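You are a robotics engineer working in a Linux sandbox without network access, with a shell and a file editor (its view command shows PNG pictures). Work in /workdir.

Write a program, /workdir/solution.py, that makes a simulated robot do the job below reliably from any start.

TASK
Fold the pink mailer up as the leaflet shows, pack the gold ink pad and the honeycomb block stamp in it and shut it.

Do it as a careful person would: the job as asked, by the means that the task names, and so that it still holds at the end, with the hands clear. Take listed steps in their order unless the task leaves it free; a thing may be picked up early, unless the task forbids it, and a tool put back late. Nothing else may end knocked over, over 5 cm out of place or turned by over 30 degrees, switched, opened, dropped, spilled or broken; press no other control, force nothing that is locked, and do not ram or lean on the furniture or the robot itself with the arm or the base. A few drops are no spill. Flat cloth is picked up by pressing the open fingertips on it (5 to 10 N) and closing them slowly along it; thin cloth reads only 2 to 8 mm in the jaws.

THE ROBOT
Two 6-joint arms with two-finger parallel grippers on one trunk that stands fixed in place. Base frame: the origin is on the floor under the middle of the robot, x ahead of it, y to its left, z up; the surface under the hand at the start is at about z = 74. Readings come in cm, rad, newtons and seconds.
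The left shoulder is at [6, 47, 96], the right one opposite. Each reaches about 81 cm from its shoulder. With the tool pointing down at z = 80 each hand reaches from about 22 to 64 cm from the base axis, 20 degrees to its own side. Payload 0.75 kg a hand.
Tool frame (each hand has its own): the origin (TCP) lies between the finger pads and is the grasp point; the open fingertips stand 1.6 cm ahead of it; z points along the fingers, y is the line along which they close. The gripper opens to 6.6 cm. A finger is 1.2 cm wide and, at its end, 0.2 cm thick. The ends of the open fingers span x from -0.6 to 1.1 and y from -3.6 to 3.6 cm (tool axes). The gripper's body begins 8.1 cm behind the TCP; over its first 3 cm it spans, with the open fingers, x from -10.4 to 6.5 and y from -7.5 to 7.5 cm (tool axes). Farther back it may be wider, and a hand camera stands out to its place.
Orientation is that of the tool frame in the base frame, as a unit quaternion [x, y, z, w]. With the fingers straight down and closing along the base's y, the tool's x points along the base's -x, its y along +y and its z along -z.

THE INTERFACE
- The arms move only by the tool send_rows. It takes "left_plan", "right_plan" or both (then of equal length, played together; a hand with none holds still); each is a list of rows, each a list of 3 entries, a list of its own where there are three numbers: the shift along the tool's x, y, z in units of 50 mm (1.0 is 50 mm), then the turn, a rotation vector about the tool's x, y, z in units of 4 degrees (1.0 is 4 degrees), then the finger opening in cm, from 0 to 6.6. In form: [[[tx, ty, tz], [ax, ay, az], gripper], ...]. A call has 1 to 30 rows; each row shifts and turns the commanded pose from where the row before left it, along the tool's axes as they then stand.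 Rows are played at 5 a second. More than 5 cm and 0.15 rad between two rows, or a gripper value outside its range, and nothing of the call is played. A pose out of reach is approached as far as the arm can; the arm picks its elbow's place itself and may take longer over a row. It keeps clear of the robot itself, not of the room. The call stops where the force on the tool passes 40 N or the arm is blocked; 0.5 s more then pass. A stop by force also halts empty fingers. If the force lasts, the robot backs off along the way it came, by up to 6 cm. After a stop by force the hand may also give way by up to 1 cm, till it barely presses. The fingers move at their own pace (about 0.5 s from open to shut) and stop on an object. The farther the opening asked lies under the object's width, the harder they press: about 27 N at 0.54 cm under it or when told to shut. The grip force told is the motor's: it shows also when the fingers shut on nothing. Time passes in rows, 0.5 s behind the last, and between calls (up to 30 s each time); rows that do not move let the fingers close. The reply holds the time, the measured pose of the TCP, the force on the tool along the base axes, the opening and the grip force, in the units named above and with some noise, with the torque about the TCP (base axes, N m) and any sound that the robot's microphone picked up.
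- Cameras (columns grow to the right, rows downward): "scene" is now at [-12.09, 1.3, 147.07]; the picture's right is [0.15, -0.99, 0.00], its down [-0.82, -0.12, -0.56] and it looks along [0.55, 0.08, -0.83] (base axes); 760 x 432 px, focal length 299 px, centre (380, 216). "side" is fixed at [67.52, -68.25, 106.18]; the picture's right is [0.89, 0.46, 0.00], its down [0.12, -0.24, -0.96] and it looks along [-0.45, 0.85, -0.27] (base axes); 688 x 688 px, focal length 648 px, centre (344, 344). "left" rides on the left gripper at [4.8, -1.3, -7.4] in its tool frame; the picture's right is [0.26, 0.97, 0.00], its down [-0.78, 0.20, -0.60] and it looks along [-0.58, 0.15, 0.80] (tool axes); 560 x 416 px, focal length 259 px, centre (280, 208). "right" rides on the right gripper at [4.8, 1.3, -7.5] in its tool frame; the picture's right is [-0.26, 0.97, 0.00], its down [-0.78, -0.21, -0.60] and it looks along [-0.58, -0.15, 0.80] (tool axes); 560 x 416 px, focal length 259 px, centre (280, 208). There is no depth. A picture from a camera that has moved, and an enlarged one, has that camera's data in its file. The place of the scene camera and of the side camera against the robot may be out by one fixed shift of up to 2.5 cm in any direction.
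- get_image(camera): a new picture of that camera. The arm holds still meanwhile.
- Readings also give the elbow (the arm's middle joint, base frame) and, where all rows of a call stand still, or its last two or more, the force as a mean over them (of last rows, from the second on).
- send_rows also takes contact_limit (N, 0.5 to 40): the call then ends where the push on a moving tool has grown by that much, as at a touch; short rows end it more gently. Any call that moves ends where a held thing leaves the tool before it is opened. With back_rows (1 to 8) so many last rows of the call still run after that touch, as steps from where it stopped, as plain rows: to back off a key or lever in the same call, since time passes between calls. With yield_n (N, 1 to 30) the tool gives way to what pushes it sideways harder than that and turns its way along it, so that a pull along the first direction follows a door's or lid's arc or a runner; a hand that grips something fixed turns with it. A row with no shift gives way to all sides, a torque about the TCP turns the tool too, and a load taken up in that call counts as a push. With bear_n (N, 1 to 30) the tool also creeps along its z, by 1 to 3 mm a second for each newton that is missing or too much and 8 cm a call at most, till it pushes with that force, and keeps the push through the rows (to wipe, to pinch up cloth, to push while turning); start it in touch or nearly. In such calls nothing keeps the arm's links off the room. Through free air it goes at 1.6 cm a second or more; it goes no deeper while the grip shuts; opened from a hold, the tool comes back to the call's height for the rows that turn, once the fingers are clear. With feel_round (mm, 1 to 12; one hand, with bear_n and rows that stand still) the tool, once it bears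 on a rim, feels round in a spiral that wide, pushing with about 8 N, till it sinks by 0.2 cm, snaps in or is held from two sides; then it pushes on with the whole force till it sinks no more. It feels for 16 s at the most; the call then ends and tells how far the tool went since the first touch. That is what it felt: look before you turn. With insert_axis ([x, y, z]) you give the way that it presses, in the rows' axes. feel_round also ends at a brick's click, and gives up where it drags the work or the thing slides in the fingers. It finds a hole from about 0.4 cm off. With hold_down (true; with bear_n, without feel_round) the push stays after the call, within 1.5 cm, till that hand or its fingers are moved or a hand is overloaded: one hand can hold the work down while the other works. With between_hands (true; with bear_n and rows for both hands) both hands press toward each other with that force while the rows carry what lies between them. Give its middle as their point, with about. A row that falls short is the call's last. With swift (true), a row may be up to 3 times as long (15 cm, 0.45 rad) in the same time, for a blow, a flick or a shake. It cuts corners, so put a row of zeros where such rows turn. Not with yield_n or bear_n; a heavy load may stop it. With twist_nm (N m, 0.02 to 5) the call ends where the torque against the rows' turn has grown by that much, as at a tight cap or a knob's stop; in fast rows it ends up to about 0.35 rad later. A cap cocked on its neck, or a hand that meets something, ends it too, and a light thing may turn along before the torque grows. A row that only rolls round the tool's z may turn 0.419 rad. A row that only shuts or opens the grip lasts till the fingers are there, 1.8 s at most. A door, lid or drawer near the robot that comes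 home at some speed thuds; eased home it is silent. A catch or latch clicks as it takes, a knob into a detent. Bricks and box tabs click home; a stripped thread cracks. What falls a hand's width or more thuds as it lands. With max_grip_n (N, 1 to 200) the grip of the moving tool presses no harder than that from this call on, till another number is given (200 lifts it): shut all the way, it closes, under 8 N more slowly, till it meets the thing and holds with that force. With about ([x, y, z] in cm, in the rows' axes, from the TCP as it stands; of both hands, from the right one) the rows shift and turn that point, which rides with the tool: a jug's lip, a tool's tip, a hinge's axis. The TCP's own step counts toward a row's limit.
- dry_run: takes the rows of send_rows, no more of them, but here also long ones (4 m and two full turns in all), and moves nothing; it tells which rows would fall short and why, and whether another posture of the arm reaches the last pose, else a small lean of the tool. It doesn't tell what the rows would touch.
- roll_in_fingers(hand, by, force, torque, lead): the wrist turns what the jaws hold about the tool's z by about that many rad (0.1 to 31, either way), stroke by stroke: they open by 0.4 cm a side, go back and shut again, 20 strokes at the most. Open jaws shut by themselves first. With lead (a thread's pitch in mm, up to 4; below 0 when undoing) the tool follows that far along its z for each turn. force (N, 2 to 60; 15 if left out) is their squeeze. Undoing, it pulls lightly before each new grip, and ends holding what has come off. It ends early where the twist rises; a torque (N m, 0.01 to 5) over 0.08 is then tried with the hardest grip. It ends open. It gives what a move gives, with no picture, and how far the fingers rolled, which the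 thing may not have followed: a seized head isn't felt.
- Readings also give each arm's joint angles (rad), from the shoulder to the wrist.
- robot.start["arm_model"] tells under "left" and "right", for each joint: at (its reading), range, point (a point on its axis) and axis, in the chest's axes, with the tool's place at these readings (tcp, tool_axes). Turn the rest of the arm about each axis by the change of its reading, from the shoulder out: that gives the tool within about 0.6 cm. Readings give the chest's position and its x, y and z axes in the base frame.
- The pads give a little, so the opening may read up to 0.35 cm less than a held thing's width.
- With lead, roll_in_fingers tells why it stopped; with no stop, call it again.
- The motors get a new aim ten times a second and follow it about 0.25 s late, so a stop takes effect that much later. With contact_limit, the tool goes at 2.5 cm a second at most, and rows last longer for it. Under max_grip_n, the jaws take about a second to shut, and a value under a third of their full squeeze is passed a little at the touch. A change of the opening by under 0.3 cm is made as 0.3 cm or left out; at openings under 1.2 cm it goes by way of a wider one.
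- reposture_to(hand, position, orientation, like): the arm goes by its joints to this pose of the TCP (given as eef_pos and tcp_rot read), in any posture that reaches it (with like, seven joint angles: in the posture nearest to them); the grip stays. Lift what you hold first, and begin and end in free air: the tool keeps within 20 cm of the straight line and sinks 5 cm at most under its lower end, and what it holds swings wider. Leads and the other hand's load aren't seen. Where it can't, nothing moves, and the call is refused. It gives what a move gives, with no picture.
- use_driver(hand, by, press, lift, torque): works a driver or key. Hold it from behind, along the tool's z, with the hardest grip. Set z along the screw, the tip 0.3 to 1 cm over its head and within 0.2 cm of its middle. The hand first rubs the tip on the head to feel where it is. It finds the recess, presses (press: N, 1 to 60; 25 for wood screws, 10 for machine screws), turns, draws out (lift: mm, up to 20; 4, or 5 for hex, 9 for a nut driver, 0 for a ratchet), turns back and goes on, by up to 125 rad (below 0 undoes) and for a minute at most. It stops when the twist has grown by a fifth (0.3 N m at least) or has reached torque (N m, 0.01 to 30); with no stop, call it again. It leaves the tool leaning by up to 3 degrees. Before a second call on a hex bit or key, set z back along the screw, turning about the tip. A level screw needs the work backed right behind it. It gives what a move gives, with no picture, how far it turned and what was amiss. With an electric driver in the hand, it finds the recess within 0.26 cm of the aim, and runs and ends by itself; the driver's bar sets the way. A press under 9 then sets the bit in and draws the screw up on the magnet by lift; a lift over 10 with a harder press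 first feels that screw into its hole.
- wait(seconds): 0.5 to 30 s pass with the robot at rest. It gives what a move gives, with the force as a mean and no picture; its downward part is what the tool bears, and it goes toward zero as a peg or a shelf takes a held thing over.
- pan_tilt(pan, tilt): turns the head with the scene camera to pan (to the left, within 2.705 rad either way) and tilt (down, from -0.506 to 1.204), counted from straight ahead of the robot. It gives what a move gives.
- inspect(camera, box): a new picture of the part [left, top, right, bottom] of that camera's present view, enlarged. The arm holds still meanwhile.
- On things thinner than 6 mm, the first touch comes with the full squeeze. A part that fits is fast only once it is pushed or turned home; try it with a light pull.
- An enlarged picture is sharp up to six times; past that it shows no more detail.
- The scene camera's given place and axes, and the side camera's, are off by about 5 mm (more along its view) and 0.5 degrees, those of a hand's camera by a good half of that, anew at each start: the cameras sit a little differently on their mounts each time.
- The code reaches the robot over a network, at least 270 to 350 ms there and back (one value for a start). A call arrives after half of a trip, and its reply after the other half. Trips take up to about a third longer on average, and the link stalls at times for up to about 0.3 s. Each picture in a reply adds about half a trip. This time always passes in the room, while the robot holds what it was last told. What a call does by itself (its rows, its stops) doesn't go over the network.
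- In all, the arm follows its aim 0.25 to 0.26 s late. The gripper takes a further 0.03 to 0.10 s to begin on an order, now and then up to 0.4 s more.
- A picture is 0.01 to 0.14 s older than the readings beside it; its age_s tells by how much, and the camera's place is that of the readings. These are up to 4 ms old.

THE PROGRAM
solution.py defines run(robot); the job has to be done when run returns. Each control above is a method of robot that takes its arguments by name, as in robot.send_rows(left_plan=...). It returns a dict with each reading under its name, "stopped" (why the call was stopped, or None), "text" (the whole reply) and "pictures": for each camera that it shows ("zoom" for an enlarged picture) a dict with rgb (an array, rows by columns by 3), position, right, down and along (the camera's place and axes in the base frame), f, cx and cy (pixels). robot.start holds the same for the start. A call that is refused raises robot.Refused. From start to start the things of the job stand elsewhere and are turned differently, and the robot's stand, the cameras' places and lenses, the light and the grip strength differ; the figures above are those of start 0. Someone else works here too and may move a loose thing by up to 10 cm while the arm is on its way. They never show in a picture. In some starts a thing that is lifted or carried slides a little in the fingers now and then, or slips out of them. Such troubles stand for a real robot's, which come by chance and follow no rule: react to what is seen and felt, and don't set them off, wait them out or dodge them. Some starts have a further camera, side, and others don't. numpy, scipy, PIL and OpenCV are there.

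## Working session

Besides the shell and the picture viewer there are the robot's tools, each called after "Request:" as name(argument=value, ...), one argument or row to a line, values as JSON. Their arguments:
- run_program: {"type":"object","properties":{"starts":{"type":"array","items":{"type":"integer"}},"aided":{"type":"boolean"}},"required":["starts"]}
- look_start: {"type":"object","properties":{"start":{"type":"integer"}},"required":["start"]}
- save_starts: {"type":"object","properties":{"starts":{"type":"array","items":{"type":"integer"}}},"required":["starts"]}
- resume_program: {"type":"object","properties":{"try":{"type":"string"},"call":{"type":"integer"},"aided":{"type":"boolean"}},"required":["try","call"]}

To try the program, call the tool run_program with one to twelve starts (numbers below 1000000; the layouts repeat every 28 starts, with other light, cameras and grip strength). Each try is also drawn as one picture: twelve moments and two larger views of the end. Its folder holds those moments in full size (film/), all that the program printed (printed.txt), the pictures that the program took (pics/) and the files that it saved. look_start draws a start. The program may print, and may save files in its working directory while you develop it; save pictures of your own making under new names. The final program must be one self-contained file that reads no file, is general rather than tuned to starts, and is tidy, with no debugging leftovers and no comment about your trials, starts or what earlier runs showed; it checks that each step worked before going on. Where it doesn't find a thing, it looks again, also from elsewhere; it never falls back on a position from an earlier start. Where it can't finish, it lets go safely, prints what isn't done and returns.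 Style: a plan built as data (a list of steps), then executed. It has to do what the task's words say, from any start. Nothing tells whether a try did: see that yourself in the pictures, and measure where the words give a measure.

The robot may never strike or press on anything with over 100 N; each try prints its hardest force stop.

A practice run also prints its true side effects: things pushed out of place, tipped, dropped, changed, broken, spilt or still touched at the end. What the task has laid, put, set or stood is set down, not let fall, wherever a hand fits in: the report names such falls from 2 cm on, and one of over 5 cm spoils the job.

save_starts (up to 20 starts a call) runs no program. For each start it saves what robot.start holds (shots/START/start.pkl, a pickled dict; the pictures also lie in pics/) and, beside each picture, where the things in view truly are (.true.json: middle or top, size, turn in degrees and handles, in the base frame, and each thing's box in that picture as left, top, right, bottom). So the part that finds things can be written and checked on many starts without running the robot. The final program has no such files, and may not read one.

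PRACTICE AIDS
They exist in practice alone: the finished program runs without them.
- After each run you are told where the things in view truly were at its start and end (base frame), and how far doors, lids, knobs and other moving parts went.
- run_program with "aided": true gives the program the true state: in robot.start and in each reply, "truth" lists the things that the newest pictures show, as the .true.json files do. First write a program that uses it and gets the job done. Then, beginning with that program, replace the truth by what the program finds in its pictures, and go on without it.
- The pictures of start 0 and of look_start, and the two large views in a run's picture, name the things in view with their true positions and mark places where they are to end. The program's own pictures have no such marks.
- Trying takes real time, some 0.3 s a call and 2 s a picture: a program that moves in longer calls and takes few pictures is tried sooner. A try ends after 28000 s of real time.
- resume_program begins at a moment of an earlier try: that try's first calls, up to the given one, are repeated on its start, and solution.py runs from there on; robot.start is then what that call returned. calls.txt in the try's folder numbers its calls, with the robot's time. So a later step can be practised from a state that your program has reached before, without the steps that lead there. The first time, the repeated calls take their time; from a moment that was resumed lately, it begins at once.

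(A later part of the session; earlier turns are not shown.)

```bash
cd /workdir; cat dev/p2_vision.py
```

```text
# ---------------------------------------------------------------- the mailer's shape
# Its frame: origin under the middle of the bottom panel, x toward the right side wall, y toward the lid.

CARD = 0.3
HALF_LENGTH, HALF_WIDTH, HEIGHT = 9.32, 5.9, 6.1      # between creases
EAR_X, EAR_END = 9.0, 14.4
WALL_TOP, SIDE_END = 0.68, 21.97
WING_X, WING_END = 8.2, 13.35
LID_Y, TUCK_Y, TUCK_END = 12.0, 23.46, 28.75


def mirrored(half):
    """A polygon from its right half."""
    return np.array(list(half) + [(-x, y) for x, y in half[::-1] if x], float)


FRONT_EDGE = [(0, -10.87), (0.54, -11.01), (0.94, -11.41), (1.08, -11.95), (EAR_X, -11.95)]
EAR_EDGE = [(EAR_X, 6.1), (14.1, 6.15), (EAR_END, 6.45), (EAR_END, 10.25), (12.0, 11.55), (EAR_X, 11.8)]
WING_EDGE = [(WING_X, 12.25), (9.35, 12.6), (10.75, 13.5), (12.15, 15.25), (WING_END, 17.3), (WING_END, 21.1),
             (WING_X, 22.9)]
TUCK_EDGE = [(7.75, TUCK_Y), (7.75, 27.0), (7.3, 28.2), (6.1, TUCK_END)]
SIDE_EDGE = [(15.42, 6.02), (15.42, 5.67), (16.1, 5.67), (SIDE_END, 5.38)]
OUTLINE = mirrored(FRONT_EDGE + [(x, -y) for x, y in EAR_EDGE[:0:-1]] + [(x, -y) for x, y in SIDE_EDGE]
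                   + SIDE_EDGE[::-1] + EAR_EDGE[1:] + WING_EDGE + [(WING_X, TUCK_Y)] + TUCK_EDGE)
SLOTS = [np.array([(-0.22, -1.22), (-0.22, 1.22), (0.22, 1.22), (0.22, -1.22)]) + (x, y)
         for x in (-8.68, 8.68) for y in (-3.12, 3.12)]


def rim_points(polygons, spacing):
    """Points along anticlockwise polygons, and the outward direction at each."""
    points, outward = [], []
    for polygon in polygons:
        for a, b in zip(polygon, np.roll(polygon, -1, 0)):
            length = np.linalg.norm(b - a)
            count = int((length - 0.2) / spacing)
            for part in (np.arange(count) + 0.5) / max(count, 1):
                points.append(a + part * (b - a))
                outward.append(np.array([b[1] - a[1], a[0] - b[0]]) / length)
    return np.array(points), np.array(outward)


def lifted(points, height):
    return np.c_[points, np.full(len(points), height)]


RIM, RIM_OUTWARD = rim_points([OUTLINE] + SLOTS, 0.4)
FIELD = np.mgrid[-26:26:0.9, -16:33:0.9].reshape(2, -1).T
FIELD_DEPTH = np.array([cv2.pointPolygonTest(OUTLINE.astype(np.float32), tuple(p), True) for p in FIELD])
FIELD, FIELD_SIDE = FIELD[np.abs(FIELD_DEPTH) < 4], np.sign(FIELD_DEPTH[np.abs(FIELD_DEPTH) < 4])


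# ---------------------------------------------------------------- pictures

class Camera(namedtuple("Camera", "position axes f centre")):
    """A pinhole camera; the columns of `axes` are the picture's right, down and along."""

    @classmethod
    def of(cls, picture):
        axes = np.array([picture["right"], picture["down"], picture["along"]], float).T
        return cls(np.array(picture["position"], float), axes, picture["f"], np.array([picture["cx"], picture["cy"]]))

    def project(self, points):
        local = (points - self.position) @ self.axes
        return self.centre + self.f * local[..., :2] / np.maximum(local[..., 2:], 1e-3)

    def on_level(self, pixels, height):
        """The points at a height that show at these pixels."""
        rays = (np.asarray(pixels, float) - self.centre) / self.f @ self.axes[:, :2].T + self.axes[:, 2]
        return self.position + rays * (height - self.position[2]) / rays[..., 2:]

    def moved(self, change, pivot):
        """Shifted by change[:3] and turned by change[3:] about a pivot."""
        rotation = turn(change[3:])
        return self._replace(position=rotation @ (self.position - pivot) + pivot + change[:3],
                             axes=rotation @ self.axes)


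class Colours:
    """Where a picture shows pink card and where the wooden table."""

    def __init__(self, rgb):
        self.rgb = rgb
        smooth = cv2.GaussianBlur(rgb.astype(np.float32), (0, 0), 0.8) + 4
        red, blue = np.log(smooth[..., 0] / smooth[..., 1]), np.log(smooth[..., 2] / smooth[..., 1])
        self.light = smooth.mean(-1)
        self.pink = (red + blue > 0.2) & (red > 0.18) & (self.light > 45)
        self.wood = (red + blue < 0.05) & (red - blue > 0.25) & (self.light > 40)
        self.pinkness = smooth @ np.float32([1, -2, 1])

    def within(self, pixels, margin):
        return ((pixels > margin) & (pixels < np.array(self.rgb.shape[1::-1]) - margin)).all(-1)


def sample(image, pixels):
    return map_coordinates(image.astype(np.float32, copy=False), [pixels[..., 1] - 0.5, pixels[..., 0] - 0.5], order=1)


# Points of the blank's rim (its frame), where each was seen, and the direction across the rim in the picture.
Sighting = namedtuple("Sighting", "points pixels across")


def sight_rim(colours, camera, frame, reach):
    """Find the flat blank's rim within `reach` pixels of where the camera should show it."""
    def shown(points):
        return camera.project(frame.world(lifted(points, CARD)))

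    expected = shown(RIM)
    along = shown(RIM + 0.05 * RIM_OUTWARD[:, ::-1] * [-1, 1]) - expected
    across = along[:, ::-1] * [1, -1] / (np.linalg.norm(along, axis=1)[:, None] + 1e-9)
    across *= np.sign((across * (shown(RIM + 0.05 * RIM_OUTWARD) - expected)).sum(1))[:, None]
    steps = np.arange(-reach - 5, reach + 5.01, 0.5)
    lines = expected[:, None] + across[:, None] * steps[:, None]
    pink, wood, level = (sample(image, lines) for image in (colours.pink, colours.wood, colours.pinkness))
    found = np.full(len(RIM), np.nan)
    for i in np.flatnonzero(colours.within(expected, 4)):
        ends = [j for j in np.flatnonzero((pink[i, :-1] >= 0.5) & (pink[i, 1:] < 0.5))
                if 8 <= j < len(steps) - 10 and pink[i, j - 4:j].min() > 0.5 and wood[i, j + 1:j + 16].max() > 0.5]
        if ends:
            j = min(ends, key=lambda end: abs(steps[end]))
            half = (level[i, j - 7:j - 3].mean() + level[i, j + 3:j + 7].mean()) / 2
            for k in range(j - 5, j + 5):
                if level[i, k] >= half > level[i, k + 1]:
                    found[i] = steps[k] + 0.5 * (level[i, k] - half) / (level[i, k] - level[i, k + 1])
                    break
    seen = ~np.isnan(found)
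    return Sighting(lifted(RIM[seen], CARD), expected[seen] + across[seen] * found[seen, None], across[seen])


def misfit(sighting, camera, frame):
    return ((camera.project(frame.world(sighting.points)) - sighting.pixels) * sighting.across).sum(1)


def match_blank(colours, camera, frame, pivot, doubt):
    """The sighting of the flat blank by a camera whose place is in doubt by so much (3 shifts, 3 turns)."""
    votes = cv2.GaussianBlur(colours.pink.astype(np.float32) - colours.wood, (0, 0), 2)
    field = frame.world(lifted(FIELD, CARD))

    def conflict(guess):
        pixels = camera.moved(guess * doubt, pivot).project(field)
        agreement = sample(votes, pixels) * FIELD_SIDE
        return np.maximum(-agreement, 0).sum() - 0.03 * np.maximum(agreement, 0).sum() + 0.5 * guess @ guess

    guesses = sorted(np.random.default_rng(0).normal(size=(200, 6)), key=conflict)[:2] + [np.zeros(6)]
    guess = min((minimize(conflict, g, method="Powell", options={"xtol": 0.02, "ftol": 1e-3}) for g in guesses),
                key=lambda result: result.fun).x
    for reach in (14, 8, 4, 3):
        sighting = sight_rim(colours, camera.moved(guess * doubt, pivot), frame, reach)
        if len(sighting.points) < 60:
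            return None
        fit = least_squares(lambda g: np.r_[misfit(sighting, camera.moved(g * doubt, pivot), frame), 0.3 * g],
                            guess, loss="soft_l1" if reach > 4 else "cauchy", f_scale=max(0.5, reach / 6))
        guess = fit.x
    return sighting if np.median(np.abs(fit.fun[:-6])) < 0.8 else None


def search_blank(colours, camera):
    """Roughly where the flat blank lies, with its lid away from the robot, or None."""
    cells = np.mgrid[-5:95:0.5, -60:60:0.5].transpose(1, 2, 0)
    pixels = camera.project(np.concatenate([cells, np.full(cells.shape[:2] + (1,), TABLE)], -1))
    votes = sample(colours.pink.astype(np.float32) - colours.wood, pixels)
    best = (0, None)
    for yaw in np.arange(-165, -14, 3):
        shape = np.zeros((130, 130), np.float32)
        corners = (OUTLINE @ about("z", yaw)[:2, :2].T * 2 + 65)[:, ::-1]
        cv2.fillPoly(shape, [np.round(corners).astype(np.int32)], 1)
        scores = cv2.matchTemplate(votes, 2 * shape - cv2.dilate(shape, np.ones((9, 9))), cv2.TM_CCORR)
        row, column = np.unravel_index(scores.argmax(), scores.shape)
        if scores.max() / shape.sum() > best[0]:
            best = (scores.max() / shape.sum(), Frame(*cells[row + 65, column + 65], yaw))
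    return best[1] if best[0] > 0.6 else None


# ---------------------------------------------------------------- calibration

# A picture of the flat blank: by which arm's camera (None: the scene camera), at which joint readings, the camera
# as it was told, what it showed, and the number of the place where the blank lay.
View = namedtuple("View", "arm angles camera sighting place")


def hand_camera(arm, angles, told, offset, mount):
    """Where a hand's camera truly is."""
    read_tcp, read_axes, _ = arm.forward(angles)
    tcp, axes, _ = arm.forward(angles + offset)
    return told._replace(position=tcp + axes @ (read_axes.T @ (told.position - read_tcp) + mount[:3]),
                         axes=axes @ turn(mount[3:]) @ read_axes.T @ told.axes)


def calibrate(arms, views, places):
    """Set the arms' joint offsets and camera mounts; give the scene camera's error and the blank's places."""
    doubt = np.r_[np.tile(np.r_[np.radians([1.5, 0.7, 0.7, 3, 2, 3]), [0.3] * 3, [0.005] * 3], 2),
                  [1.5] * 3, [0.009] * 3, np.tile([3, 3, 5], len(places))]

    def unpack(guess):
        values = guess * doubt
        return (dict(zip(arms, values[:24].reshape(2, 2, 6))), values[24:30],
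                [Frame(*(change + place)) for change, place in zip(values[30:].reshape(-1, 3), places)])

    def misfits(guess):
        errors, scene, frames = unpack(guess)
        cameras = [hand_camera(v.arm, v.angles, v.camera, *errors[v.arm]) if v.arm
                   else v.camera.moved(scene, v.camera.position) for v in views]
        return np.concatenate([misfit(v.sighting, camera, frames[v.place])[::2] for v, camera in zip(views, cameras)]
                              + [1.5 * guess])

    fit = least_squares(misfits, np.zeros(len(doubt)), loss="soft_l1", max_nfev=25, ftol=1e-4)
    errors, scene, frames = unpack(fit.x)
    for arm in arms:
        arm.target = arm.target + errors[arm][0] - arm.offset
        arm.offset, arm.mount = errors[arm]
    return scene, frames, np.median(np.abs(fit.fun))
```

```bash
cd /workdir; cat dev/p3_job.py; cat dev/hooks.py; cat dev/build.sh; cat dev/x1.py; head -50 runs/009_start3/printed.txt
```

```text
# ---------------------------------------------------------------- the job

HEAD_TILT = 0.95
FLAT_PLACE = Frame(26.0, 0.0, -90.0)      # the flat blank lies clear of the leaflet here
WORK_PLACE = Frame(35.0, 0.0, -90.0)      # with its lid up it stands clear of the robot's deck here
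ROOM = Frame(0.0, 0.0, 0.0)

# Looks at the blank for the calibration, as the right hand takes them:
# azimuth, tilt and roll of the tool, the point looked at (mailer's frame) and the TCP's height over it.
CALIBRATION_LOOKS = [(60, 10, 0, (3, 5), 22), (90, 35, 0, (2, 4), 11), (90, 30, -90, (6, 10), 13),
                     (30, 20, 0, (4, 10), 13), (90, 30, 90, (6, 2), 14), (125, 25, 0, (4, 6), 14),
                     (90, 10, 150, (12, 5), 15), (80, 10, -130, (12, 5), 15)]


class Job:
    def __init__(self, robot):
        self.robot = robot
        self.rig = Rig(robot)
        self.overview = None              # the scene camera, not enlarged
        self.scene_error = np.zeros(6)
        self.frame = None                 # where the mailer is
        self.views, self.places = [], []

    # ------------------------------------------------ moving

    def at(self, side, x, y, z, azimuth, tilt, roll=0.0, opening=0.0, finger=0, push=(0, 0, 0)):
        """A goal in the mailer's frame, given for its right side and mirrored for the left."""
        axes = pointing(azimuth if side > 0 else 180 - azimuth, tilt, side * roll)
        return goal(self.frame, (side * x, y, z), axes, opening, side * finger, np.multiply(push, (side, 1, 1)))

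    def rise(self, arms, height):
        paths = {}
        for arm in arms:
            aim = arm.aim()
            paths[arm] = [aim._replace(position=aim.position + UP * max(0, TABLE + height - aim.position[2]),
                                       push=np.zeros(3))]
        self.rig.move(paths, 12)

    def park(self, arms=None, height=14):
        arms = arms or self.rig.arms
        self.rise(arms, height)
        self.rig.swing({arm: goal(ROOM, (30, -arm.side * 38, 22), pointing(arm.side * 60, 10), arm.opening)
                        for arm in arms})

    # ------------------------------------------------ looking

    def scene(self, corners):
        """An enlarged scene picture that holds these points: its colours and the camera as told."""
        pixels = self.overview.moved(self.scene_error, self.overview.position).project(corners)
        size = 2 * self.overview.centre
        middle = (pixels.min(0) + pixels.max(0)) / 2
        half = min((np.ptp(pixels, axis=0) / size).max(), 1) * size / 2
        middle = np.clip(middle, half, size - half)
        box = [int(v) for v in np.r_[middle - half, middle + half]]
        picture = self.robot.inspect(camera="scene", box=box)["pictures"]["zoom"]
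        return Colours(picture["rgb"]), Camera.of(picture)

    def find_blank(self):
        """Find the flat blank with the scene camera and keep the view for the calibration."""
        colours, told = self.scene(ROOM.world([(15, -45, 0), (15, 45, 0), (70, 0, 0)]))
        frame = search_blank(colours, told.moved(self.scene_error, told.position))
        if frame is None:
            raise Failed("the flat mailer is not to be seen")
        colours, told = self.scene(frame.world(lifted(OUTLINE * 1.15, 0)))
        sighting = match_blank(colours, told.moved(self.scene_error, told.position), frame, frame.world((0, 0, 0)),
                               np.array([1, 1, 1.5, 0.01, 0.01, 0.04]))
        if sighting is None:
            raise Failed("the mailer's outline is not clear")
        self.places.append(frame)
        self.views.append(View(None, None, told, sighting, len(self.places) - 1))
        self.refit()

    def refit(self):
        self.scene_error, self.places, self.rest = calibrate(self.rig.arms, self.views, self.places)
        self.frame = self.places[-1]

    def look_by_hand(self, arm, looks):
        for azimuth, tilt, roll, point, height in looks:
            axes = pointing(arm.side * azimuth, tilt, arm.side * roll)
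            sight = axes @ [-0.35, 0, 0.93]
            position = self.frame.world((arm.side * point[0], point[1], 0)) + sight * height / sight[2]
            position[0] = np.clip(position[0], 27, 46)
            while arm.posture(Goal(position, axes, OPEN, np.zeros(3))) is None and arm.side * position[1] > -30:
                position[1] -= 2 * arm.side
            self.rig.swing({arm: Goal(position, axes, OPEN, np.zeros(3))})
            self.rig.pause()
            picture = self.robot.get_image(camera=arm.name)["pictures"][arm.name]
            told = Camera.of(picture)
            sighting = match_blank(Colours(picture["rgb"]), hand_camera(arm, arm.angles, told, arm.offset, arm.mount),
                                   self.frame, arm.pose()[0], np.array([1.5, 1.5, 0.7, 0.05, 0.05, 0.05]))
            if sighting is not None:
                self.views.append(View(arm, arm.angles, told, sighting, len(self.places) - 1))
        self.park([arm])
        self.refit()

    # ------------------------------------------------ steps

    def get_ready(self):
        self.park()
        self.robot.pan_tilt(pan=0.0, tilt=HEAD_TILT)
        self.overview = Camera.of(self.robot.get_image(camera="scene")["pictures"]["scene"])

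    def calibrate_hands(self):
        self.find_blank()
        for arm in self.rig.arms:
            self.look_by_hand(arm, CALIBRATION_LOOKS)

    def slide(self, spots, places, force=7):
        """Press both hands on the mailer and slide it through places."""
        def hands(frame, z, push):
            return {arm: goal(frame, (arm.side * spots[0], spots[1], z), frame.axes.T @ pointing(arm.side * 70, 30),
                              push=(0, 0, -push)) for arm in self.rig.arms}

        start = self.frame
        self.rig.swing(hands(start, 10, 0))
        stages = [hands(start, 2, 0), hands(start, 0.6, 0), hands(start, 0.6, force)]
        for place in places:
            stages += [hands(Frame(*(np.array(start) + part * np.subtract(place, start))), 0.6, force)
                       for part in (0.25, 0.5, 0.75, 1)]
            start = place
        stages += [hands(start, 0.6, 0), hands(start, 3, 0)]
        self.rig.move({arm: [stage[arm] for stage in stages] for arm in self.rig.arms}, 5)
        self.frame = start
        self.park()

    def square_blank(self):
        self.slide((12, 9), [self.frame._replace(x=min(self.frame.x, FLAT_PLACE.x + 2)), FLAT_PLACE])
        self.find_blank()


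# ---------------------------------------------------------------- dev hooks
import pickle, base64, zlib, traceback
np.set_printoptions(precision=2, suppress=True, linewidth=200)
SHORT={'front wall':'F','back wall':'B','lid':'lid','tuck flap':'tuck'}
for _s in ('left','right'):
    for _k,_v in {'front ear':'fe','back ear':'be','outer wall':'out','wall top':'top','inner wall':'in','lid wing':'wing'}.items(): SHORT[_s+' '+_k]=_s[0].upper()+_v
class Spy:
    def __init__(s,robot,calls): s._r=robot; s.start=robot.start; s.Refused=robot.Refused; s.calls=calls; s.last=robot.start; s.truth={}; s.log=[]; s.note(robot.start); s.job=None
    def note(s,r):
        s.fresh=set()
        for t in r.get('truth') or []: s.truth[t['name']]=t; s.fresh.add(t['name'])
    def __getattr__(s,n):
        f=getattr(s._r,n)
        def call(**k):
            r=f(**k); s.calls+=1; s.note(r); s.last=r
            if n=='send_rows':
                known=('t:','left','right','chest','head','stops so')
                extra=[l for l in r['text'].split('\n') if not l.startswith(known)]
                if extra: print('  [%d]'%s.calls,' / '.join(extra)[:300])
                s.log.append({a.name:(a.command,a.target.copy(),a.offset.copy(),a.lead.copy(),a.push.copy(),r[a.name+'_joint angles'],r[a.name+'_wrist_force'],r[a.name+'_wrist_torque']) for a in s.job.rig.arms})
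            return r
        return call
def tframe(j):
    T=j.robot.truth; m=T['pink mailer']; yaw=m['yaw']
    ps={'left outer wall':(-9.32,0),'right outer wall':(9.32,0),'front wall':(0,-5.9),'back wall':(0,5.9)}
    A=[(ps[k],T['pink mailer '+k]['pivot'][:2]) for k in ps if 'pink mailer '+k in j.robot.fresh]+[((0,0),m['centre'][:2])]
    a=np.array([x[0] for x in A],float); b=np.array([x[1] for x in A])
    if len(A)>2:
        a0,b0=a-a.mean(0),b-b.mean(0); y=np.degrees(np.arctan2((a0[:,0]*b0[:,1]-a0[:,1]*b0[:,0]).sum(),(a0*b0).sum())); yaw=np.clip(y,yaw-.5,yaw+.5)
    return Frame(*(b-a@about('z',yaw)[:2,:2].T).mean(0),yaw)
def tie(j): j.tied=np.subtract(j.frame,tframe(j))
def sync(j): j.frame=Frame(*(np.add(tframe(j),j.tied)))
def ang(j,k): return next(j.robot.truth['pink mailer '+n]['now'] for n,v in SHORT.items() if v==k)
def st(j,tag='',arms=(),finger=0):
    R=j.robot; m=R.truth.get('pink mailer')
    h=' '.join('%s%s=%d'%(SHORT[n[12:]],'' if n in R.fresh else '?',round(t['now'])) for n,t in sorted(R.truth.items()) if 'now' in t and n[12:] in SHORT and abs(t['now'])>=1.5)
    s=' '.join('%s%s e%s F%s w%.2f'%(a.name[0],np.round(j.frame.local(a.fingertip(finger*a.side)),1),np.round(j.frame.axes.T@(a.pose()[0]-a.aim().position),1),np.round(j.frame.axes.T@a.force).astype(int),a.width) for a in arms)
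    print('%d %s |'%(R.calls,tag),h,'|',m and (m['centre'],m['yaw'],m['tilt']),s)
def snap(j,q=(0,0,4),half=16,cam='scene'):
    c=j.overview if cam=='scene' else j.side_cam; p=j.frame.world(q); u,v=c.project(p); hw=half*c.f/((p-c.position)@c.axes[:,2]); W,H=2*c.centre; hh=hw*H/W
    j.robot.inspect(camera=cam,box=[max(0,int(u-hw)),max(0,int(v-hh)),min(int(W),int(u+hw)),min(int(H),int(v+hh))])
class P_(pickle.Pickler):
    def persistent_id(s,o): return 'robot' if isinstance(o,Spy) else None
    def reducer_override(s,o):
        return NotImplemented
def plain(o,arms):
    if isinstance(o,Arm): return ('@arm',o.name)
    if isinstance(o,tuple) and hasattr(o,'_fields'): return ('@nt',type(o).__name__,[plain(x,arms) for x in o])
    if isinstance(o,list): return [plain(x,arms) for x in o]
    if isinstance(o,dict): return {k:plain(x,arms) for k,x in o.items()}
    return o
def unplain(o,j):
    if isinstance(o,tuple) and len(o) and isinstance(o[0],str):
        if o[0]=='@arm': return getattr(j.rig,o[1])
        if o[0]=='@nt': return globals()[o[1]](*[unplain(x,j) for x in o[2]])
    if isinstance(o,list): return [unplain(x,j) for x in o]
    if isinstance(o,dict): return {k:unplain(x,j) for k,x in o.items()}
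    return o
def save(j,name):
    d=dict(calls=j.robot.calls,truth=j.robot.truth,start={k:v for k,v in j.robot.start.items() if k not in('pictures','truth')},
           job=plain({k:v for k,v in vars(j).items() if k not in('robot','rig')},None),arms=[dict(vars(a)) for a in j.rig.arms])
    pickle.dump(d,open('st_%s.pkl'%name,'wb')); print('SAVED',name,'call',j.robot.calls)
def begin(robot):
    d=pickle.loads(zlib.decompress(base64.b64decode(STATE))) if STATE else None
    R=Spy(robot,d['calls'] if d else 0)
    if d: R.start=d['start']; R.truth={**d['truth'],**R.truth}
    j=Job(R); R.job=j
    if d:
        for a,v in zip(j.rig.arms,d['arms']): vars(a).update(v)
        vars(j).update(unplain(d['job'],j))
    elif 'side' in robot.start['pictures']: j.side_cam=Camera.of(robot.start['pictures']['side'])
    return j
def run(robot):
    j=begin(robot)
    try: experiment(j)
    except Exception: print(traceback.format_exc()[-900:])
    pickle.dump(j.robot.log,open('log.pkl','wb'))
#!/bin/bash
# build.sh experiment.py [state.pkl]
cd /workdir/dev
cat p[0-9]_*.py hooks.py $1 > ../solution.py
if [ -n "$2" ]; then python3 -c "
import zlib,base64,pickle,sys
b=open('/workdir/runs/$2','rb').read(); print('STATE=%r'%base64.b64encode(zlib.compress(b)).decode()); print('resume at call',pickle.loads(b)['calls'],file=sys.stderr)" >> ../solution.py; else echo "STATE=None" >> ../solution.py; fi
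python3 -m py_compile ../solution.py
def experiment(j):
    j.get_ready(); j.calibrate_hands(); print(len(j.views),j.rest,np.array(j.frame),np.array(tframe(j)),[len(v.sighting.points) for v in j.views])
    for a in j.rig.arms: print(np.degrees(a.offset),a.mount[:3])
    j.square_blank(); print(j.rest,np.array(j.frame),np.array(tframe(j))); tie(j); st(j,'',j.rig.arms)
    save(j,'flat')
    # tracking and stiffness data
    for a in j.rig.arms:
        s=a.side
        for az,tilt,roll in ((160,30,0),(180,10,90)):
            j.rig.swing({a:j.at(s,5,4,8,az,tilt,roll)})
            for q in ((5,4,3),(7,4,3),(7,6,3),(7,6,5),(4,3,5),(4,3,1.5)):
                j.rig.move({a:[j.at(s,*q,az,tilt,roll)]},5); st(j,'free',[a])
            for f in (0,10,20):
                j.rig.move({a:[j.at(s,4,3,0.6 if roll==0 else 0.35,az,tilt,roll,push=(0,0,-f))]},5); st(j,'push %d'%f,[a])
            j.rise([a],8)
        j.park([a])
17 0.37409032543759535 [  29.5     0.91 -119.95] [  29.51    0.7  -119.6 ] [292, 209, 183, 203, 188, 209, 234, 156, 176, 238, 230, 236, 155, 238, 208, 99, 139]
[-0.09 -0.14  0.27  0.02 -0.3  -0.93] [ 0.24 -0.14 -0.07]
[-0.73  0.09 -0.31  2.68  0.03  0.81] [-0.17  0.26 -0.01]
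0.38031301763199366 [ 26.72   1.19 -95.77] [ 26.7    1.   -95.53]
69  |  | ([26.7, 1.0, 74.1], -96.0, 0) l[-36.8  -0.8  21.9] e[ 0.1 -0.3 -0.1] F[1 5 1] w0.00 r[38.7  6.9 22.1] e[ 0.  -0.3  0.1] F[-1  4  1] w0.00
SAVED flat call 69
71 free |  | ([26.7, 1.0, 74.1], -96.0, 0) l[-4.9  3.7  2.8] e[ 0.1 -0.3 -0.2] F[1 0 2] w0.00
72 free |  | ([26.7, 1.0, 74.1], -96.0, 0) l[-7.   3.9  2.7] e[ 0.  -0.1 -0.3] F[ 5  5 -4] w0.00
73 free |  | ([26.7, 1.0, 74.1], -96.0, 0) l[-6.9  6.   3.1] e[ 0.1 -0.   0.1] F[-4 -4  3] w0.00
74 free |  | ([26.7, 1.0, 74.1], -96.0, 0) l[-6.9  6.   4.6] e[ 0.1  0.  -0.4] F[ 0  0 -5] w0.00
75 free |  | ([26.7, 1.0, 74.1], -96.0, 0) l[-3.9  3.1  4.9] e[ 0.1  0.1 -0.1] F[-2 -1 -1] w0.00
76 free |  | ([26.7, 1.0, 74.1], -96.0, 0) l[-3.7  3.3  1.8] e[0.3 0.2 0.3] F[-3 -2  3] w0.00
77 push 0 |  | ([26.7, 0.9, 74.1], -96.0, 0) l[-3.7  3.2  0.9] e[0.3 0.2 0.3] F[-4 -3  6] w0.00
78 push 10 |  | ([26.8, 0.9, 74.1], -96.0, 0) l[-3.7  3.2  0.8] e[0.3 0.2 0.2] F[-3 -1 12] w0.00
79 push 20 |  | ([26.8, 0.9, 74.1], -96.0, 0) l[-3.7  3.3  0.9] e[0.3 0.3 0.3] F[-3 -2 20] w0.00
82 free |  | ([26.2, 1.5, 74.2], -95.0, 0) l[-5.   4.1  3.1] e[0.  0.1 0.1] F[ 1 -1  3] w0.00
83 free |  | ([26.2, 1.5, 74.2], -95.0, 0) l[-6.9  4.2  2.6] e[ 0.1  0.2 -0.4] F[ 6  6 -4] w0.00
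84 free |  | ([26.2, 1.5, 74.2], -95.0, 0) l[-6.7  6.2  3.1] e[0.3 0.2 0.1] F[-4 -5  2] w0.00
85 free |  | ([26.2, 1.5, 74.2], -95.0, 0) l[-6.9  6.1  4.6] e[ 0.1  0.1 -0.4] F[ 1  1 -4] w0.00
86 free |  | ([26.2, 1.5, 74.2], -95.0, 0) l[-3.7  3.3  5. ] e[0.3 0.3 0. ] F[-4 -4  2] w0.00
87 free |  | ([26.2, 1.5, 74.2], -95.0, 0) l[-3.7  2.9  1.6] e[ 0.3 -0.1  0.1] F[1 0 3] w0.00
88 push 0 |  | ([26.2, 1.5, 74.1], -95.0, 0) l[-3.7  3.   0.4] e[ 0.3 -0.   0. ] F[0 0 5] w0.00
89 push 10 |  | ([26.2, 1.5, 74.1], -95.0, 0) l[-3.6  3.   0.4] e[0.4 0.  0.1] F[ 2  2 15] w0.00
90 push 20 |  | ([26.2, 1.5, 74.1], -95.0, 0) l[-3.7  3.1  0.5] e[0.3 0.1 0.1] F[ 1  0 22] w0.00
95 free |  | ([25.9, 2.1, 74.1], -95.0, 0) r[5.1 4.  2.9] e[ 0.1  0.  -0. ] F[-1 -1  4] w0.00
96 free |  | ([25.9, 2.1, 74.1], -95.0, 0) r[7.1 4.2 2.8] e[ 0.1  0.2 -0.2] F[-6  2 -5] w0.00
97 free |  | ([25.9, 2.1, 74.1], -95.0, 0) r[7.1 6.2 3.1] e[0.1 0.2 0.1] F[ 5 -3  2] w0.00
98 free |  | ([25.9, 2.1, 74.1], -95.0, 0) r[7.2 6.1 4.9] e[ 0.2  0.1 -0.1] F[ 1  1 -5] w0.00
99 free |  | ([25.9, 2.1, 74.1], -95.0, 0) r[4.1 3.3 5.2] e[0.1 0.3 0.2] F[ 6 -1  3] w0.00
100 free |  | ([25.9, 2.1, 74.1], -95.0, 0) r[3.8 3.2 1.7] e[-0.2  0.2  0.2] F[ 4 -2  3] w0.00
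101 push 0 |  | ([25.9, 2.1, 74.1], -95.0, 0) r[3.8 3.3 0.9] e[-0.2  0.3  0.3] F[ 2 -2  3] w0.00
102 push 10 |  | ([25.9, 2.1, 74.1], -95.0, 0) r[3.9 3.2 0.7] e[-0.1  0.2  0.1] F[-2  1  8] w0.00
103 push 20 |  | ([25.8, 2.0, 74.1], -95.0, 0) r[4.  3.1 0.6] e[-0.   0.1  0. ] F[-7  5 15] w0.00
106 free |  | ([25.4, 1.3, 74.1], -95.0, 0) r[5.  4.1 3.2] e[0.  0.1 0.2] F[1 0 3] w0.00
107 free |  | ([25.4, 1.3, 74.1], -95.0, 0) r[7.1 4.  2.9] e[ 0.1  0.  -0.1] F[-8  2 -4] w0.00
108 free |  | ([25.4, 1.3, 74.1], -95.0, 0) r[7.  6.  3.4] e[0.  0.  0.4] F[ 6 -4  1] w0.00
109 free |  | ([25.4, 1.3, 74.1], -95.0, 0) r[7.2 6.1 4.7] e[ 0.2  0.1 -0.2] F[-1  0 -4] w0.00
110 free |  | ([25.4, 1.3, 74.1], -95.0, 0) r[4.1 3.2 5.2] e[0.1 0.2 0.2] F[ 8 -2  1] w0.00
111 free |  | ([25.4, 1.3, 74.1], -95.0, 0) r[4.1 3.1 1.6] e[0.1 0.1 0.1] F[-1  0  2] w0.00
112 push 0 |  | ([25.4, 1.3, 74.1], -95.0, 0) r[4.1 3.1 0.4] e[0.1 0.1 0.1] F[1 0 2] w0.00
113 push 10 |  | ([25.4, 1.3, 74.1], -95.0, 0) r[4.2 3.  0.2] e[ 0.2  0.  -0.1] F[ 1  1 13] w0.00
114 push 20 |  | ([25.4, 1.3, 74.1], -95.0, 0) r[4.3 3.  0.2] e[ 0.2  0.  -0.1] F[-6  3 18] w0.00
```

View /workdir/start0/pics/000_scene.png

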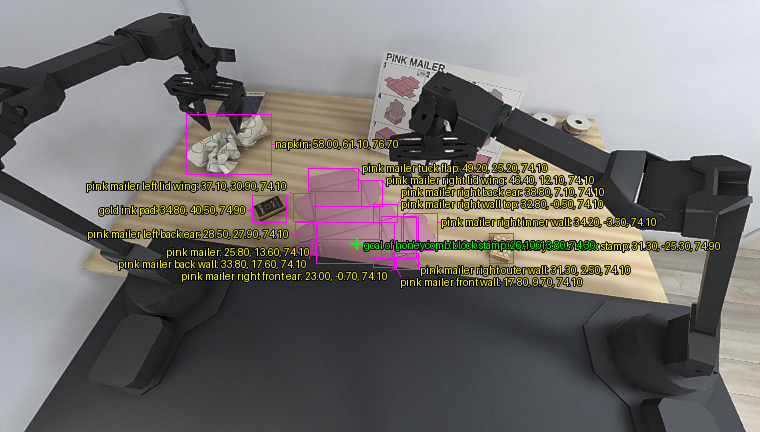

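View /workdir/start0/pics/000_side.png

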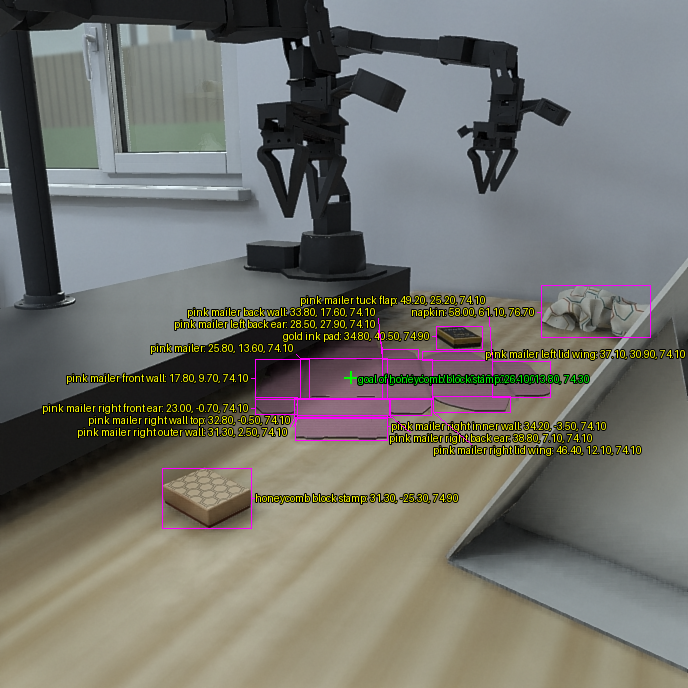

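```bash
cd /workdir; ls runs/009_start3 runs/009_start3/pics | head -60; cat dev/e5.py; sed -n 1,80p runs/007_start26/printed.txt | cut -c1-200
```

```text
runs/009_start3:
calls.txt
film
film.png
log.pkl
pics
printed.txt
solution.py
st_flat.pkl

runs/009_start3/pics:
000_left.json
000_left.png
000_right.json
000_right.png
000_scene.json
000_scene.png
000_side.json
000_side.png
005_scene.json
005_scene.png
006_zoom.json
006_zoom.png
007_zoom.json
007_zoom.png
011_left.json
011_left.png
015_left.json
015_left.png
019_left.json
019_left.png
023_left.json
023_left.png
027_left.json
027_left.png
031_left.json
031_left.png
035_left.json
035_left.png
040_left.json
040_left.png
047_right.json
047_right.png
051_right.json
051_right.png
056_right.json
056_right.png
061_right.json
061_right.png
065_right.json
065_right.png
069_right.json
069_right.png
073_right.json
073_right.png
078_right.json
078_right.png
088_zoom.json
088_zoom.png
089_zoom.json
def run(robot):
    g=Rig(robot); F=truthframe(robot.start); log=[]
    robot.pan_tilt(pan=0,tilt=0.95)
    home={'left':([30,32,100],DOWN,6.6),'right':([30,-32,100],DOWN,6.6)}
    g.go(left=[home['left']],right=[home['right']])
    r=robot.get_image(camera='scene'); g.view={'scene':r['pictures']['scene']}
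    r=g.zoom('scene',F.p((0,6,0)),36); log.append(('scene',g.r,r['pictures']['zoom'],r['truth']))
    B=Frame(F.c,-90); rng=np.random.default_rng(1)
    for h,sg in (('left',-1),('right',1)):
        K=Kin(robot.start,h); q=K.at; n=0
        while n<26:
            az=90+sg*rng.uniform(-20,130); tilt=rng.uniform(0,45); roll=rng.choice([0,sg*90,sg*45,-sg*45])
            R=B.R*ori(az,tilt,roll); d=R.apply([-0.35,0,0.93]); aim=F.p((rng.uniform(-6,6),rng.uniform(-2,10),0))
            if d[2]>-0.5: continue
            p=aim+d*rng.uniform(6,18)/d[2]
            q1,e=K.ik(p,R,q); w=p-R.apply([0,0,12])
            if e>0.1 or p[0]<22 or p[0]>52 or (w[0]<27 and w[2]<97) or q1[2]<0.2 or abs(q1[4])<0.25 or np.abs(q1[[3,5]]).max()>2.6: continue
            q=q1; n+=1; p0=g.cmd[h][0]
            g.go(**{h:[(np.r_[p0[:2],max(p0[2],88)],None,6.6),(np.r_[p[:2],max(p[2],88)],R,6.6),(p,R,6.6)]},step=4,turn=0.14)
            g.r=robot.wait(seconds=0.5)
            r=robot.get_image(camera=h); log.append((h,g.r,r['pictures'][h],r['truth'],g.cmd[h]))
        g.go(**{h:[(g.cmd[h][0]+[0,0,10],None,6.6),home[h]]})
    pickle.dump((robot.start,log),open('log.pkl','wb'))
zl 1.3907913351105208
 left t 14.8 p [32.93 10.92 76.69] err [ 0.28 -0.12  0.88] rot [-0.53 -0.73 -0.05] F [-4.9, 6.8, 14.0] w 0.0 25.2
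zc 0.12128858113483432
push [14.4  -8.25  0.15] [-10.2, -21.3, 13.4] 0.2 {}
15 [14.44 -8.23  0.69] [1.3, -4.9, -4.2] 6.2 {'right front ear': 6}
30 [14.26 -8.21  1.68] [1.1, -6.9, -5.0] 16.7 {'right front ear': 17}
 H {'right front ear': 17} ([36.5, 8.7, 74.1], -75.0, 0)
rel [16.77 -8.44  4.51] [4.9, 6.4, -3.9] 4.1 {'right front ear': 4}
rel3 [16.8  -8.53  4.52] [4.8, 6.1, -2.9] 4.1 {'right front ear': 4}
push [14.4  -8.01  0.12] [-7.6, -21.1, 13.8] 4.0 {'right front ear': 4}
15 [14.37 -8.01  0.94] [2.7, -4.8, -4.1] 12.5 {'right front ear': 12}
30 [14.15 -8.    1.78] [1.4, -6.0, -3.0] 21.9 {'right front ear': 22}
45 [13.5  -7.94  2.85] [1.1, -6.2, -2.1] 36.4 {'right front ear': 36}
60 [11.6  -8.3   3.81] [0.1, -3.1, -2.8] 61.4 {'right front ear': 61}
 H {'right front ear': 62} ([36.6, 8.7, 74.1], -75.0, 0)
rel [16.76 -8.35  4.38] [4.6, 6.1, -3.8] 29.1 {'right front ear': 29}
rel3 [16.81 -8.43  4.46] [4.5, 5.6, -1.6] 29.1 {'right front ear': 29}
under [12.97 -8.3   0.76] [-3.8, -4.5, 3.3] 20.8 {'right front ear': 21}
60 [11.17 -8.58  2.21] [0.1, -3.2, -2.9] 47.9 {'right front ear': 48}
 H {'right front ear': 48} ([36.6, 8.7, 74.1], -75.0, 0)
rel [16.53 -8.28  3.7 ] [5.1, 4.3, -4.3] 26.2 {'front wall': 1, 'right front ear': 26}
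rel5 [16.61 -8.42  3.71] [4.6, 3.1, -3.7] 26.2 {'front wall': 1, 'right front ear': 26}
under [12.87 -8.37  0.69] [-4.0, -4.2, 2.4] 26.2 {'right front ear': 26, 'front wall': 1}
90 [ 9.68 -8.4   2.85] [-3.2, -5.0, 0.2] 78.8 {'right front ear': 79, 'front wall': 1}
 H {'right front ear': 79, 'front wall': 1} ([36.6, 8.6, 74.1], -75.0, 0)
rel [16.61 -8.24  3.62] [4.7, 4.9, -4.3] 39.2 {'front wall': 1, 'right front ear': 39}
rel5 [16.64 -8.34  3.74] [4.0, 4.5, -4.1] 39.2 {'front wall': 1, 'right front ear': 39}
under [12.96 -8.23  0.74] [-3.4, -5.5, 3.0] 67.2 {'right front ear': 67}
120 [ 8.12 -8.22  3.32] [-3.2, -7.3, 2.6] 109.4 {'right front ear': 109, 'front wall': 1}
 H {'right front ear': 110, 'front wall': 1} ([36.6, 8.6, 74.1], -75.0, 0)
rel [16.66 -8.34  3.55] [5.2, 4.0, -5.0] 57.8 {'right front ear': 58}
rel5 [16.69 -8.45  3.6 ] [5.0, 3.9, -4.1] 57.8 {'right front ear': 58}
under [13.   -8.31  0.87] [-4.4, -5.1, 2.9] 67.5 {'right front ear': 68}
150 [ 5.32 -8.21  3.14] [-2.9, -6.7, 3.8] 143.4 {'right front ear': 143}
 H {'right front ear': 144} ([36.6, 8.6, 74.1], -75.0, 0)
rel [16.7  -8.34  3.6 ] [4.2, 4.4, -4.7] 71.1 {'right front ear': 71}
rel5 [16.77 -8.47  3.66] [3.7, 3.6, -3.7] 71.1 {'right front ear': 71}
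rel35 [16.78 -8.48  3.88] [2.5, 1.3, -2.4] 71.1 {'right front ear': 71}
 H {'right front ear': 71} ([36.7, 8.6, 74.1], -74.0, 0)
```

```bash
cd /workdir; cat dev/e4.py; cat dev/lib0.py | head -70; ls runs/003_start26/pics runs/004_start26/pics | head -60
```

```text
def ang(g,n):
    return [t['now'] for t in g.r['truth'] if t['name']=='pink mailer '+n][0]
def run(robot):
    g=Rig(robot); F=truthframe(robot.start)
    robot.pan_tilt(pan=0,tilt=0.95)
    g.go(left=[([35,40,105],DOWN,0)],right=[([35,-40,105],DOWN,3)])
    r=robot.get_image(camera='scene'); g.view={'scene':r['pictures']['scene']}
    g.go(left=[tip(F,(-2,-3,15),0,35),tip(F,(-2,-3,3),0,35)],right=[tip(F,(17,-8.5,15),180,10,90,3)])
    zl=touch(g,'left',F,(-2,-3),0,35,0,0,(0,0,1.6),3); print('zl',zl); g.show('',['left'])
    F=truthframe(g.r); y=-8.3
    def T(x,z,tilt=10): return tip(F,(x,y,z),180,tilt,90,3,(0,1.5*sg,1.6))
    R=ori(180,10,90); sg=1 if R.apply([0,1,0])[0]>0 else -1
    off=(0,1.5*sg,1.6)
    g.go(right=[T(16,6),T(16,2)])
    zc=touch(g,'right',F,(16,y),180,10,90,3,off); print('zc',zc)
    def st(tag): print(tag,tipnow(g,'right',F,off),g.r['right_wrist_force'],ang(g,'right front ear'),H(g))
    for top in [30,60]:
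        g.go(right=[T(16,zc-0.3),T(12.8,zc-0.3)],step=0.7); st('push')
        for a in range(15,top+1,15):
            rr=4.0; g.go(right=[T(9+rr*np.cos(np.radians(a)),zc+0.9+rr*np.sin(np.radians(a)))],step=0.5); st(a)
        snap(g,F,(12,y,0),9)
        g.go(right=[T(17,5)]); st('rel'); g.r=robot.wait(seconds=3); st('rel3')
        g.go(right=[T(17,2),T(17,zc-0.3)],step=1)
    for top in [60,90,120,150]:
        g.go(right=[T(16,zc+0.2,40),T(13,zc+0.3,40)],step=1); st('under')
        x=9+2.5/np.tan(np.radians(top))+0.3
        g.go(right=[T(12,2.5,40),T(max(x,9.5),3,40),T(x,3,40)],step=1); st(top)
        snap(g,F,(12,y,0),9)
        g.go(right=[T(max(x,12),4,40),T(17,4,40)]); st('rel'); g.r=robot.wait(seconds=5); st('rel5')
    g.r=robot.wait(seconds=30); st('rel35')
    snap(g,F)
import numpy as np, pickle, cv2
from scipy.spatial.transform import Rotation as Rot
np.set_printoptions(precision=2,suppress=True,linewidth=200)
DOWN=Rot.from_quat([0,1,0,0])
class Rig:
    def __init__(s,robot):
        s.robot=robot; s.r=robot.start; s.cmd={}; s.grip={}
        for h in ('left','right'): s.sync(h); s.grip[h]=min(6.6,max(0,s.r[h+'_gripper_width']))
    def meas(s,h): return np.array(s.r[h+'_eef_pos'],float),Rot.from_quat(s.r[h+'_tcp_rot'])
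    def sync(s,h): s.cmd[h]=s.meas(h)
    def go(s,left=None,right=None,step=3.0,turn=0.12,**kw):
        # each: list of (p,R,g)
        ways={h:w for h,w in (('left',left),('right',right)) if w}
        n=max(len(w) for w in ways.values())
        poses={h:[] for h in ways}; cur={h:(*s.cmd[h],s.grip[h]) for h in ways}
        for k in range(n):
            tg={}
            for h,w in ways.items():
                p,R,g=w[min(k,len(w)-1)]
                tg[h]=(cur[h][0] if p is None else np.array(p,float),cur[h][1] if R is None else R,cur[h][2] if g is None else g)
            m=1
            for h in ways:
                m=max(m,int(np.ceil(np.linalg.norm(tg[h][0]-cur[h][0])/step-1e-6)),int(np.ceil((cur[h][1].inv()*tg[h][1]).magnitude()/turn-1e-6)))
            for h in ways:
                rv=(cur[h][1].inv()*tg[h][1]).as_rotvec()
                for i in range(1,m+1):
                    poses[h].append((cur[h][0]+(tg[h][0]-cur[h][0])*i/m,cur[h][1]*Rot.from_rotvec(rv*i/m),tg[h][2]))
                cur[h]=tg[h]
        N=len(next(iter(poses.values())))
        for a in range(0,N,30):
            args={}
            for h in ways:
                p0,R0=s.cmd[h]; rows=[]
                for p,R,g in poses[h][a:a+30]:
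                    rows.append([(R0.inv().apply(p-p0)/5).tolist(),(np.degrees((R0.inv()*R).as_rotvec())/4).tolist(),float(g)]); p0,R0=p,R
                args[h+'_plan']=rows; s.cmd[h]=(p0,R0); s.grip[h]=g
            s.r=s.robot.send_rows(**args,**kw)
            if s.r['stopped']:
                print('STOPPED',s.r['stopped'])
                for h in ways: s.sync(h)
                break
        return s.r
    def show(s,tag='',hands=('left','right')):
        for h in hands:
            p,R=s.meas(h)
            print(tag,h,'t',s.r['t'],'p',p,'err',p-s.cmd[h][0],'rot',np.degrees((R*s.cmd[h][1].inv()).as_rotvec()),'F',s.r[h+'_wrist_force'],'w',s.r[h+'_gripper_width'],s.r[h+'_gripper_force'])
    def zoom(s,cam,pt,half):
        P=s.view.get(cam) if hasattr(s,'view') else None
        P=P or s.robot.start['pictures'][cam]
        u,v=project(P,np.array([pt]))[0]; H,W=P['rgb'].shape[:2]
        hw=half*P['f']/np.dot(np.array(pt)-P['position'],P['along']); hh=hw*H/W
        r=s.robot.inspect(camera=cam,box=[max(0,int(u-hw)),max(0,int(v-hh)),min(W,int(u+hw)),min(H,int(v+hh))])
        return r
def project(P,X):
    d=np.asarray(X,float)-P['position']; z=d@P['along']
    return np.stack([P['cx']+P['f']*(d@P['right'])/z,P['cy']+P['f']*(d@P['down'])/z],-1)
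def hinges(r):
    return {t['name'][12:]:round(t['now']) for t in r.get('truth') or [] if 'now' in t}
TZ=74.0
class Frame:
    def __init__(s,c,yaw): s.c=np.array([c[0],c[1],TZ]); s.R=Rot.from_euler('z',yaw,degrees=True); s.yaw=yaw
    def p(s,q): return s.c+s.R.apply(np.array(q,float))
    def inv(s,p): return s.R.inv().apply(np.array(p,float)-s.c)
def ori(az,tilt,roll=0):
    # fingers lean toward azimuth az (deg) by tilt; roll 0: closing line level, big camera on top
    return Rot.from_euler('z',az,degrees=True)*Rot.from_euler('y',-tilt,degrees=True)*DOWN*Rot.from_euler('z',roll,degrees=True)
def tip(F,q,az,tilt,roll=0,g=0,off=(0,0,1.6)):
    R=F.R*ori(az,tilt,roll)
    return (F.p(q)-R.apply(off),R,g)
def truthframe(r):
runs/003_start26/pics:
000_left.json
000_left.png
000_right.json
000_right.png
000_scene.json
000_scene.png
000_side.json
000_side.png
004_scene.json
004_scene.png
005_zoom.json
005_zoom.png
006_zoom.json
006_zoom.png
007_zoom.json
007_zoom.png

runs/004_start26/pics:
000_left.json
000_left.png
000_right.json
000_right.png
000_scene.json
000_scene.png
000_side.json
000_side.png
003_scene.json
003_scene.png
004_zoom.json
004_zoom.png
005_zoom.json
005_zoom.png
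006_zoom.json
006_zoom.png
007_zoom.json
007_zoom.png
017_zoom.json
017_zoom.png
018_right.json
018_right.png
021_zoom.json
021_zoom.png
023_right.json
023_right.png
025_zoom.json
025_zoom.png
029_zoom.json
029_zoom.png
030_zoom.json
030_zoom.png
033_zoom.json
033_zoom.png
034_zoom.json
034_zoom.png
053_zoom.json
053_zoom.png
```

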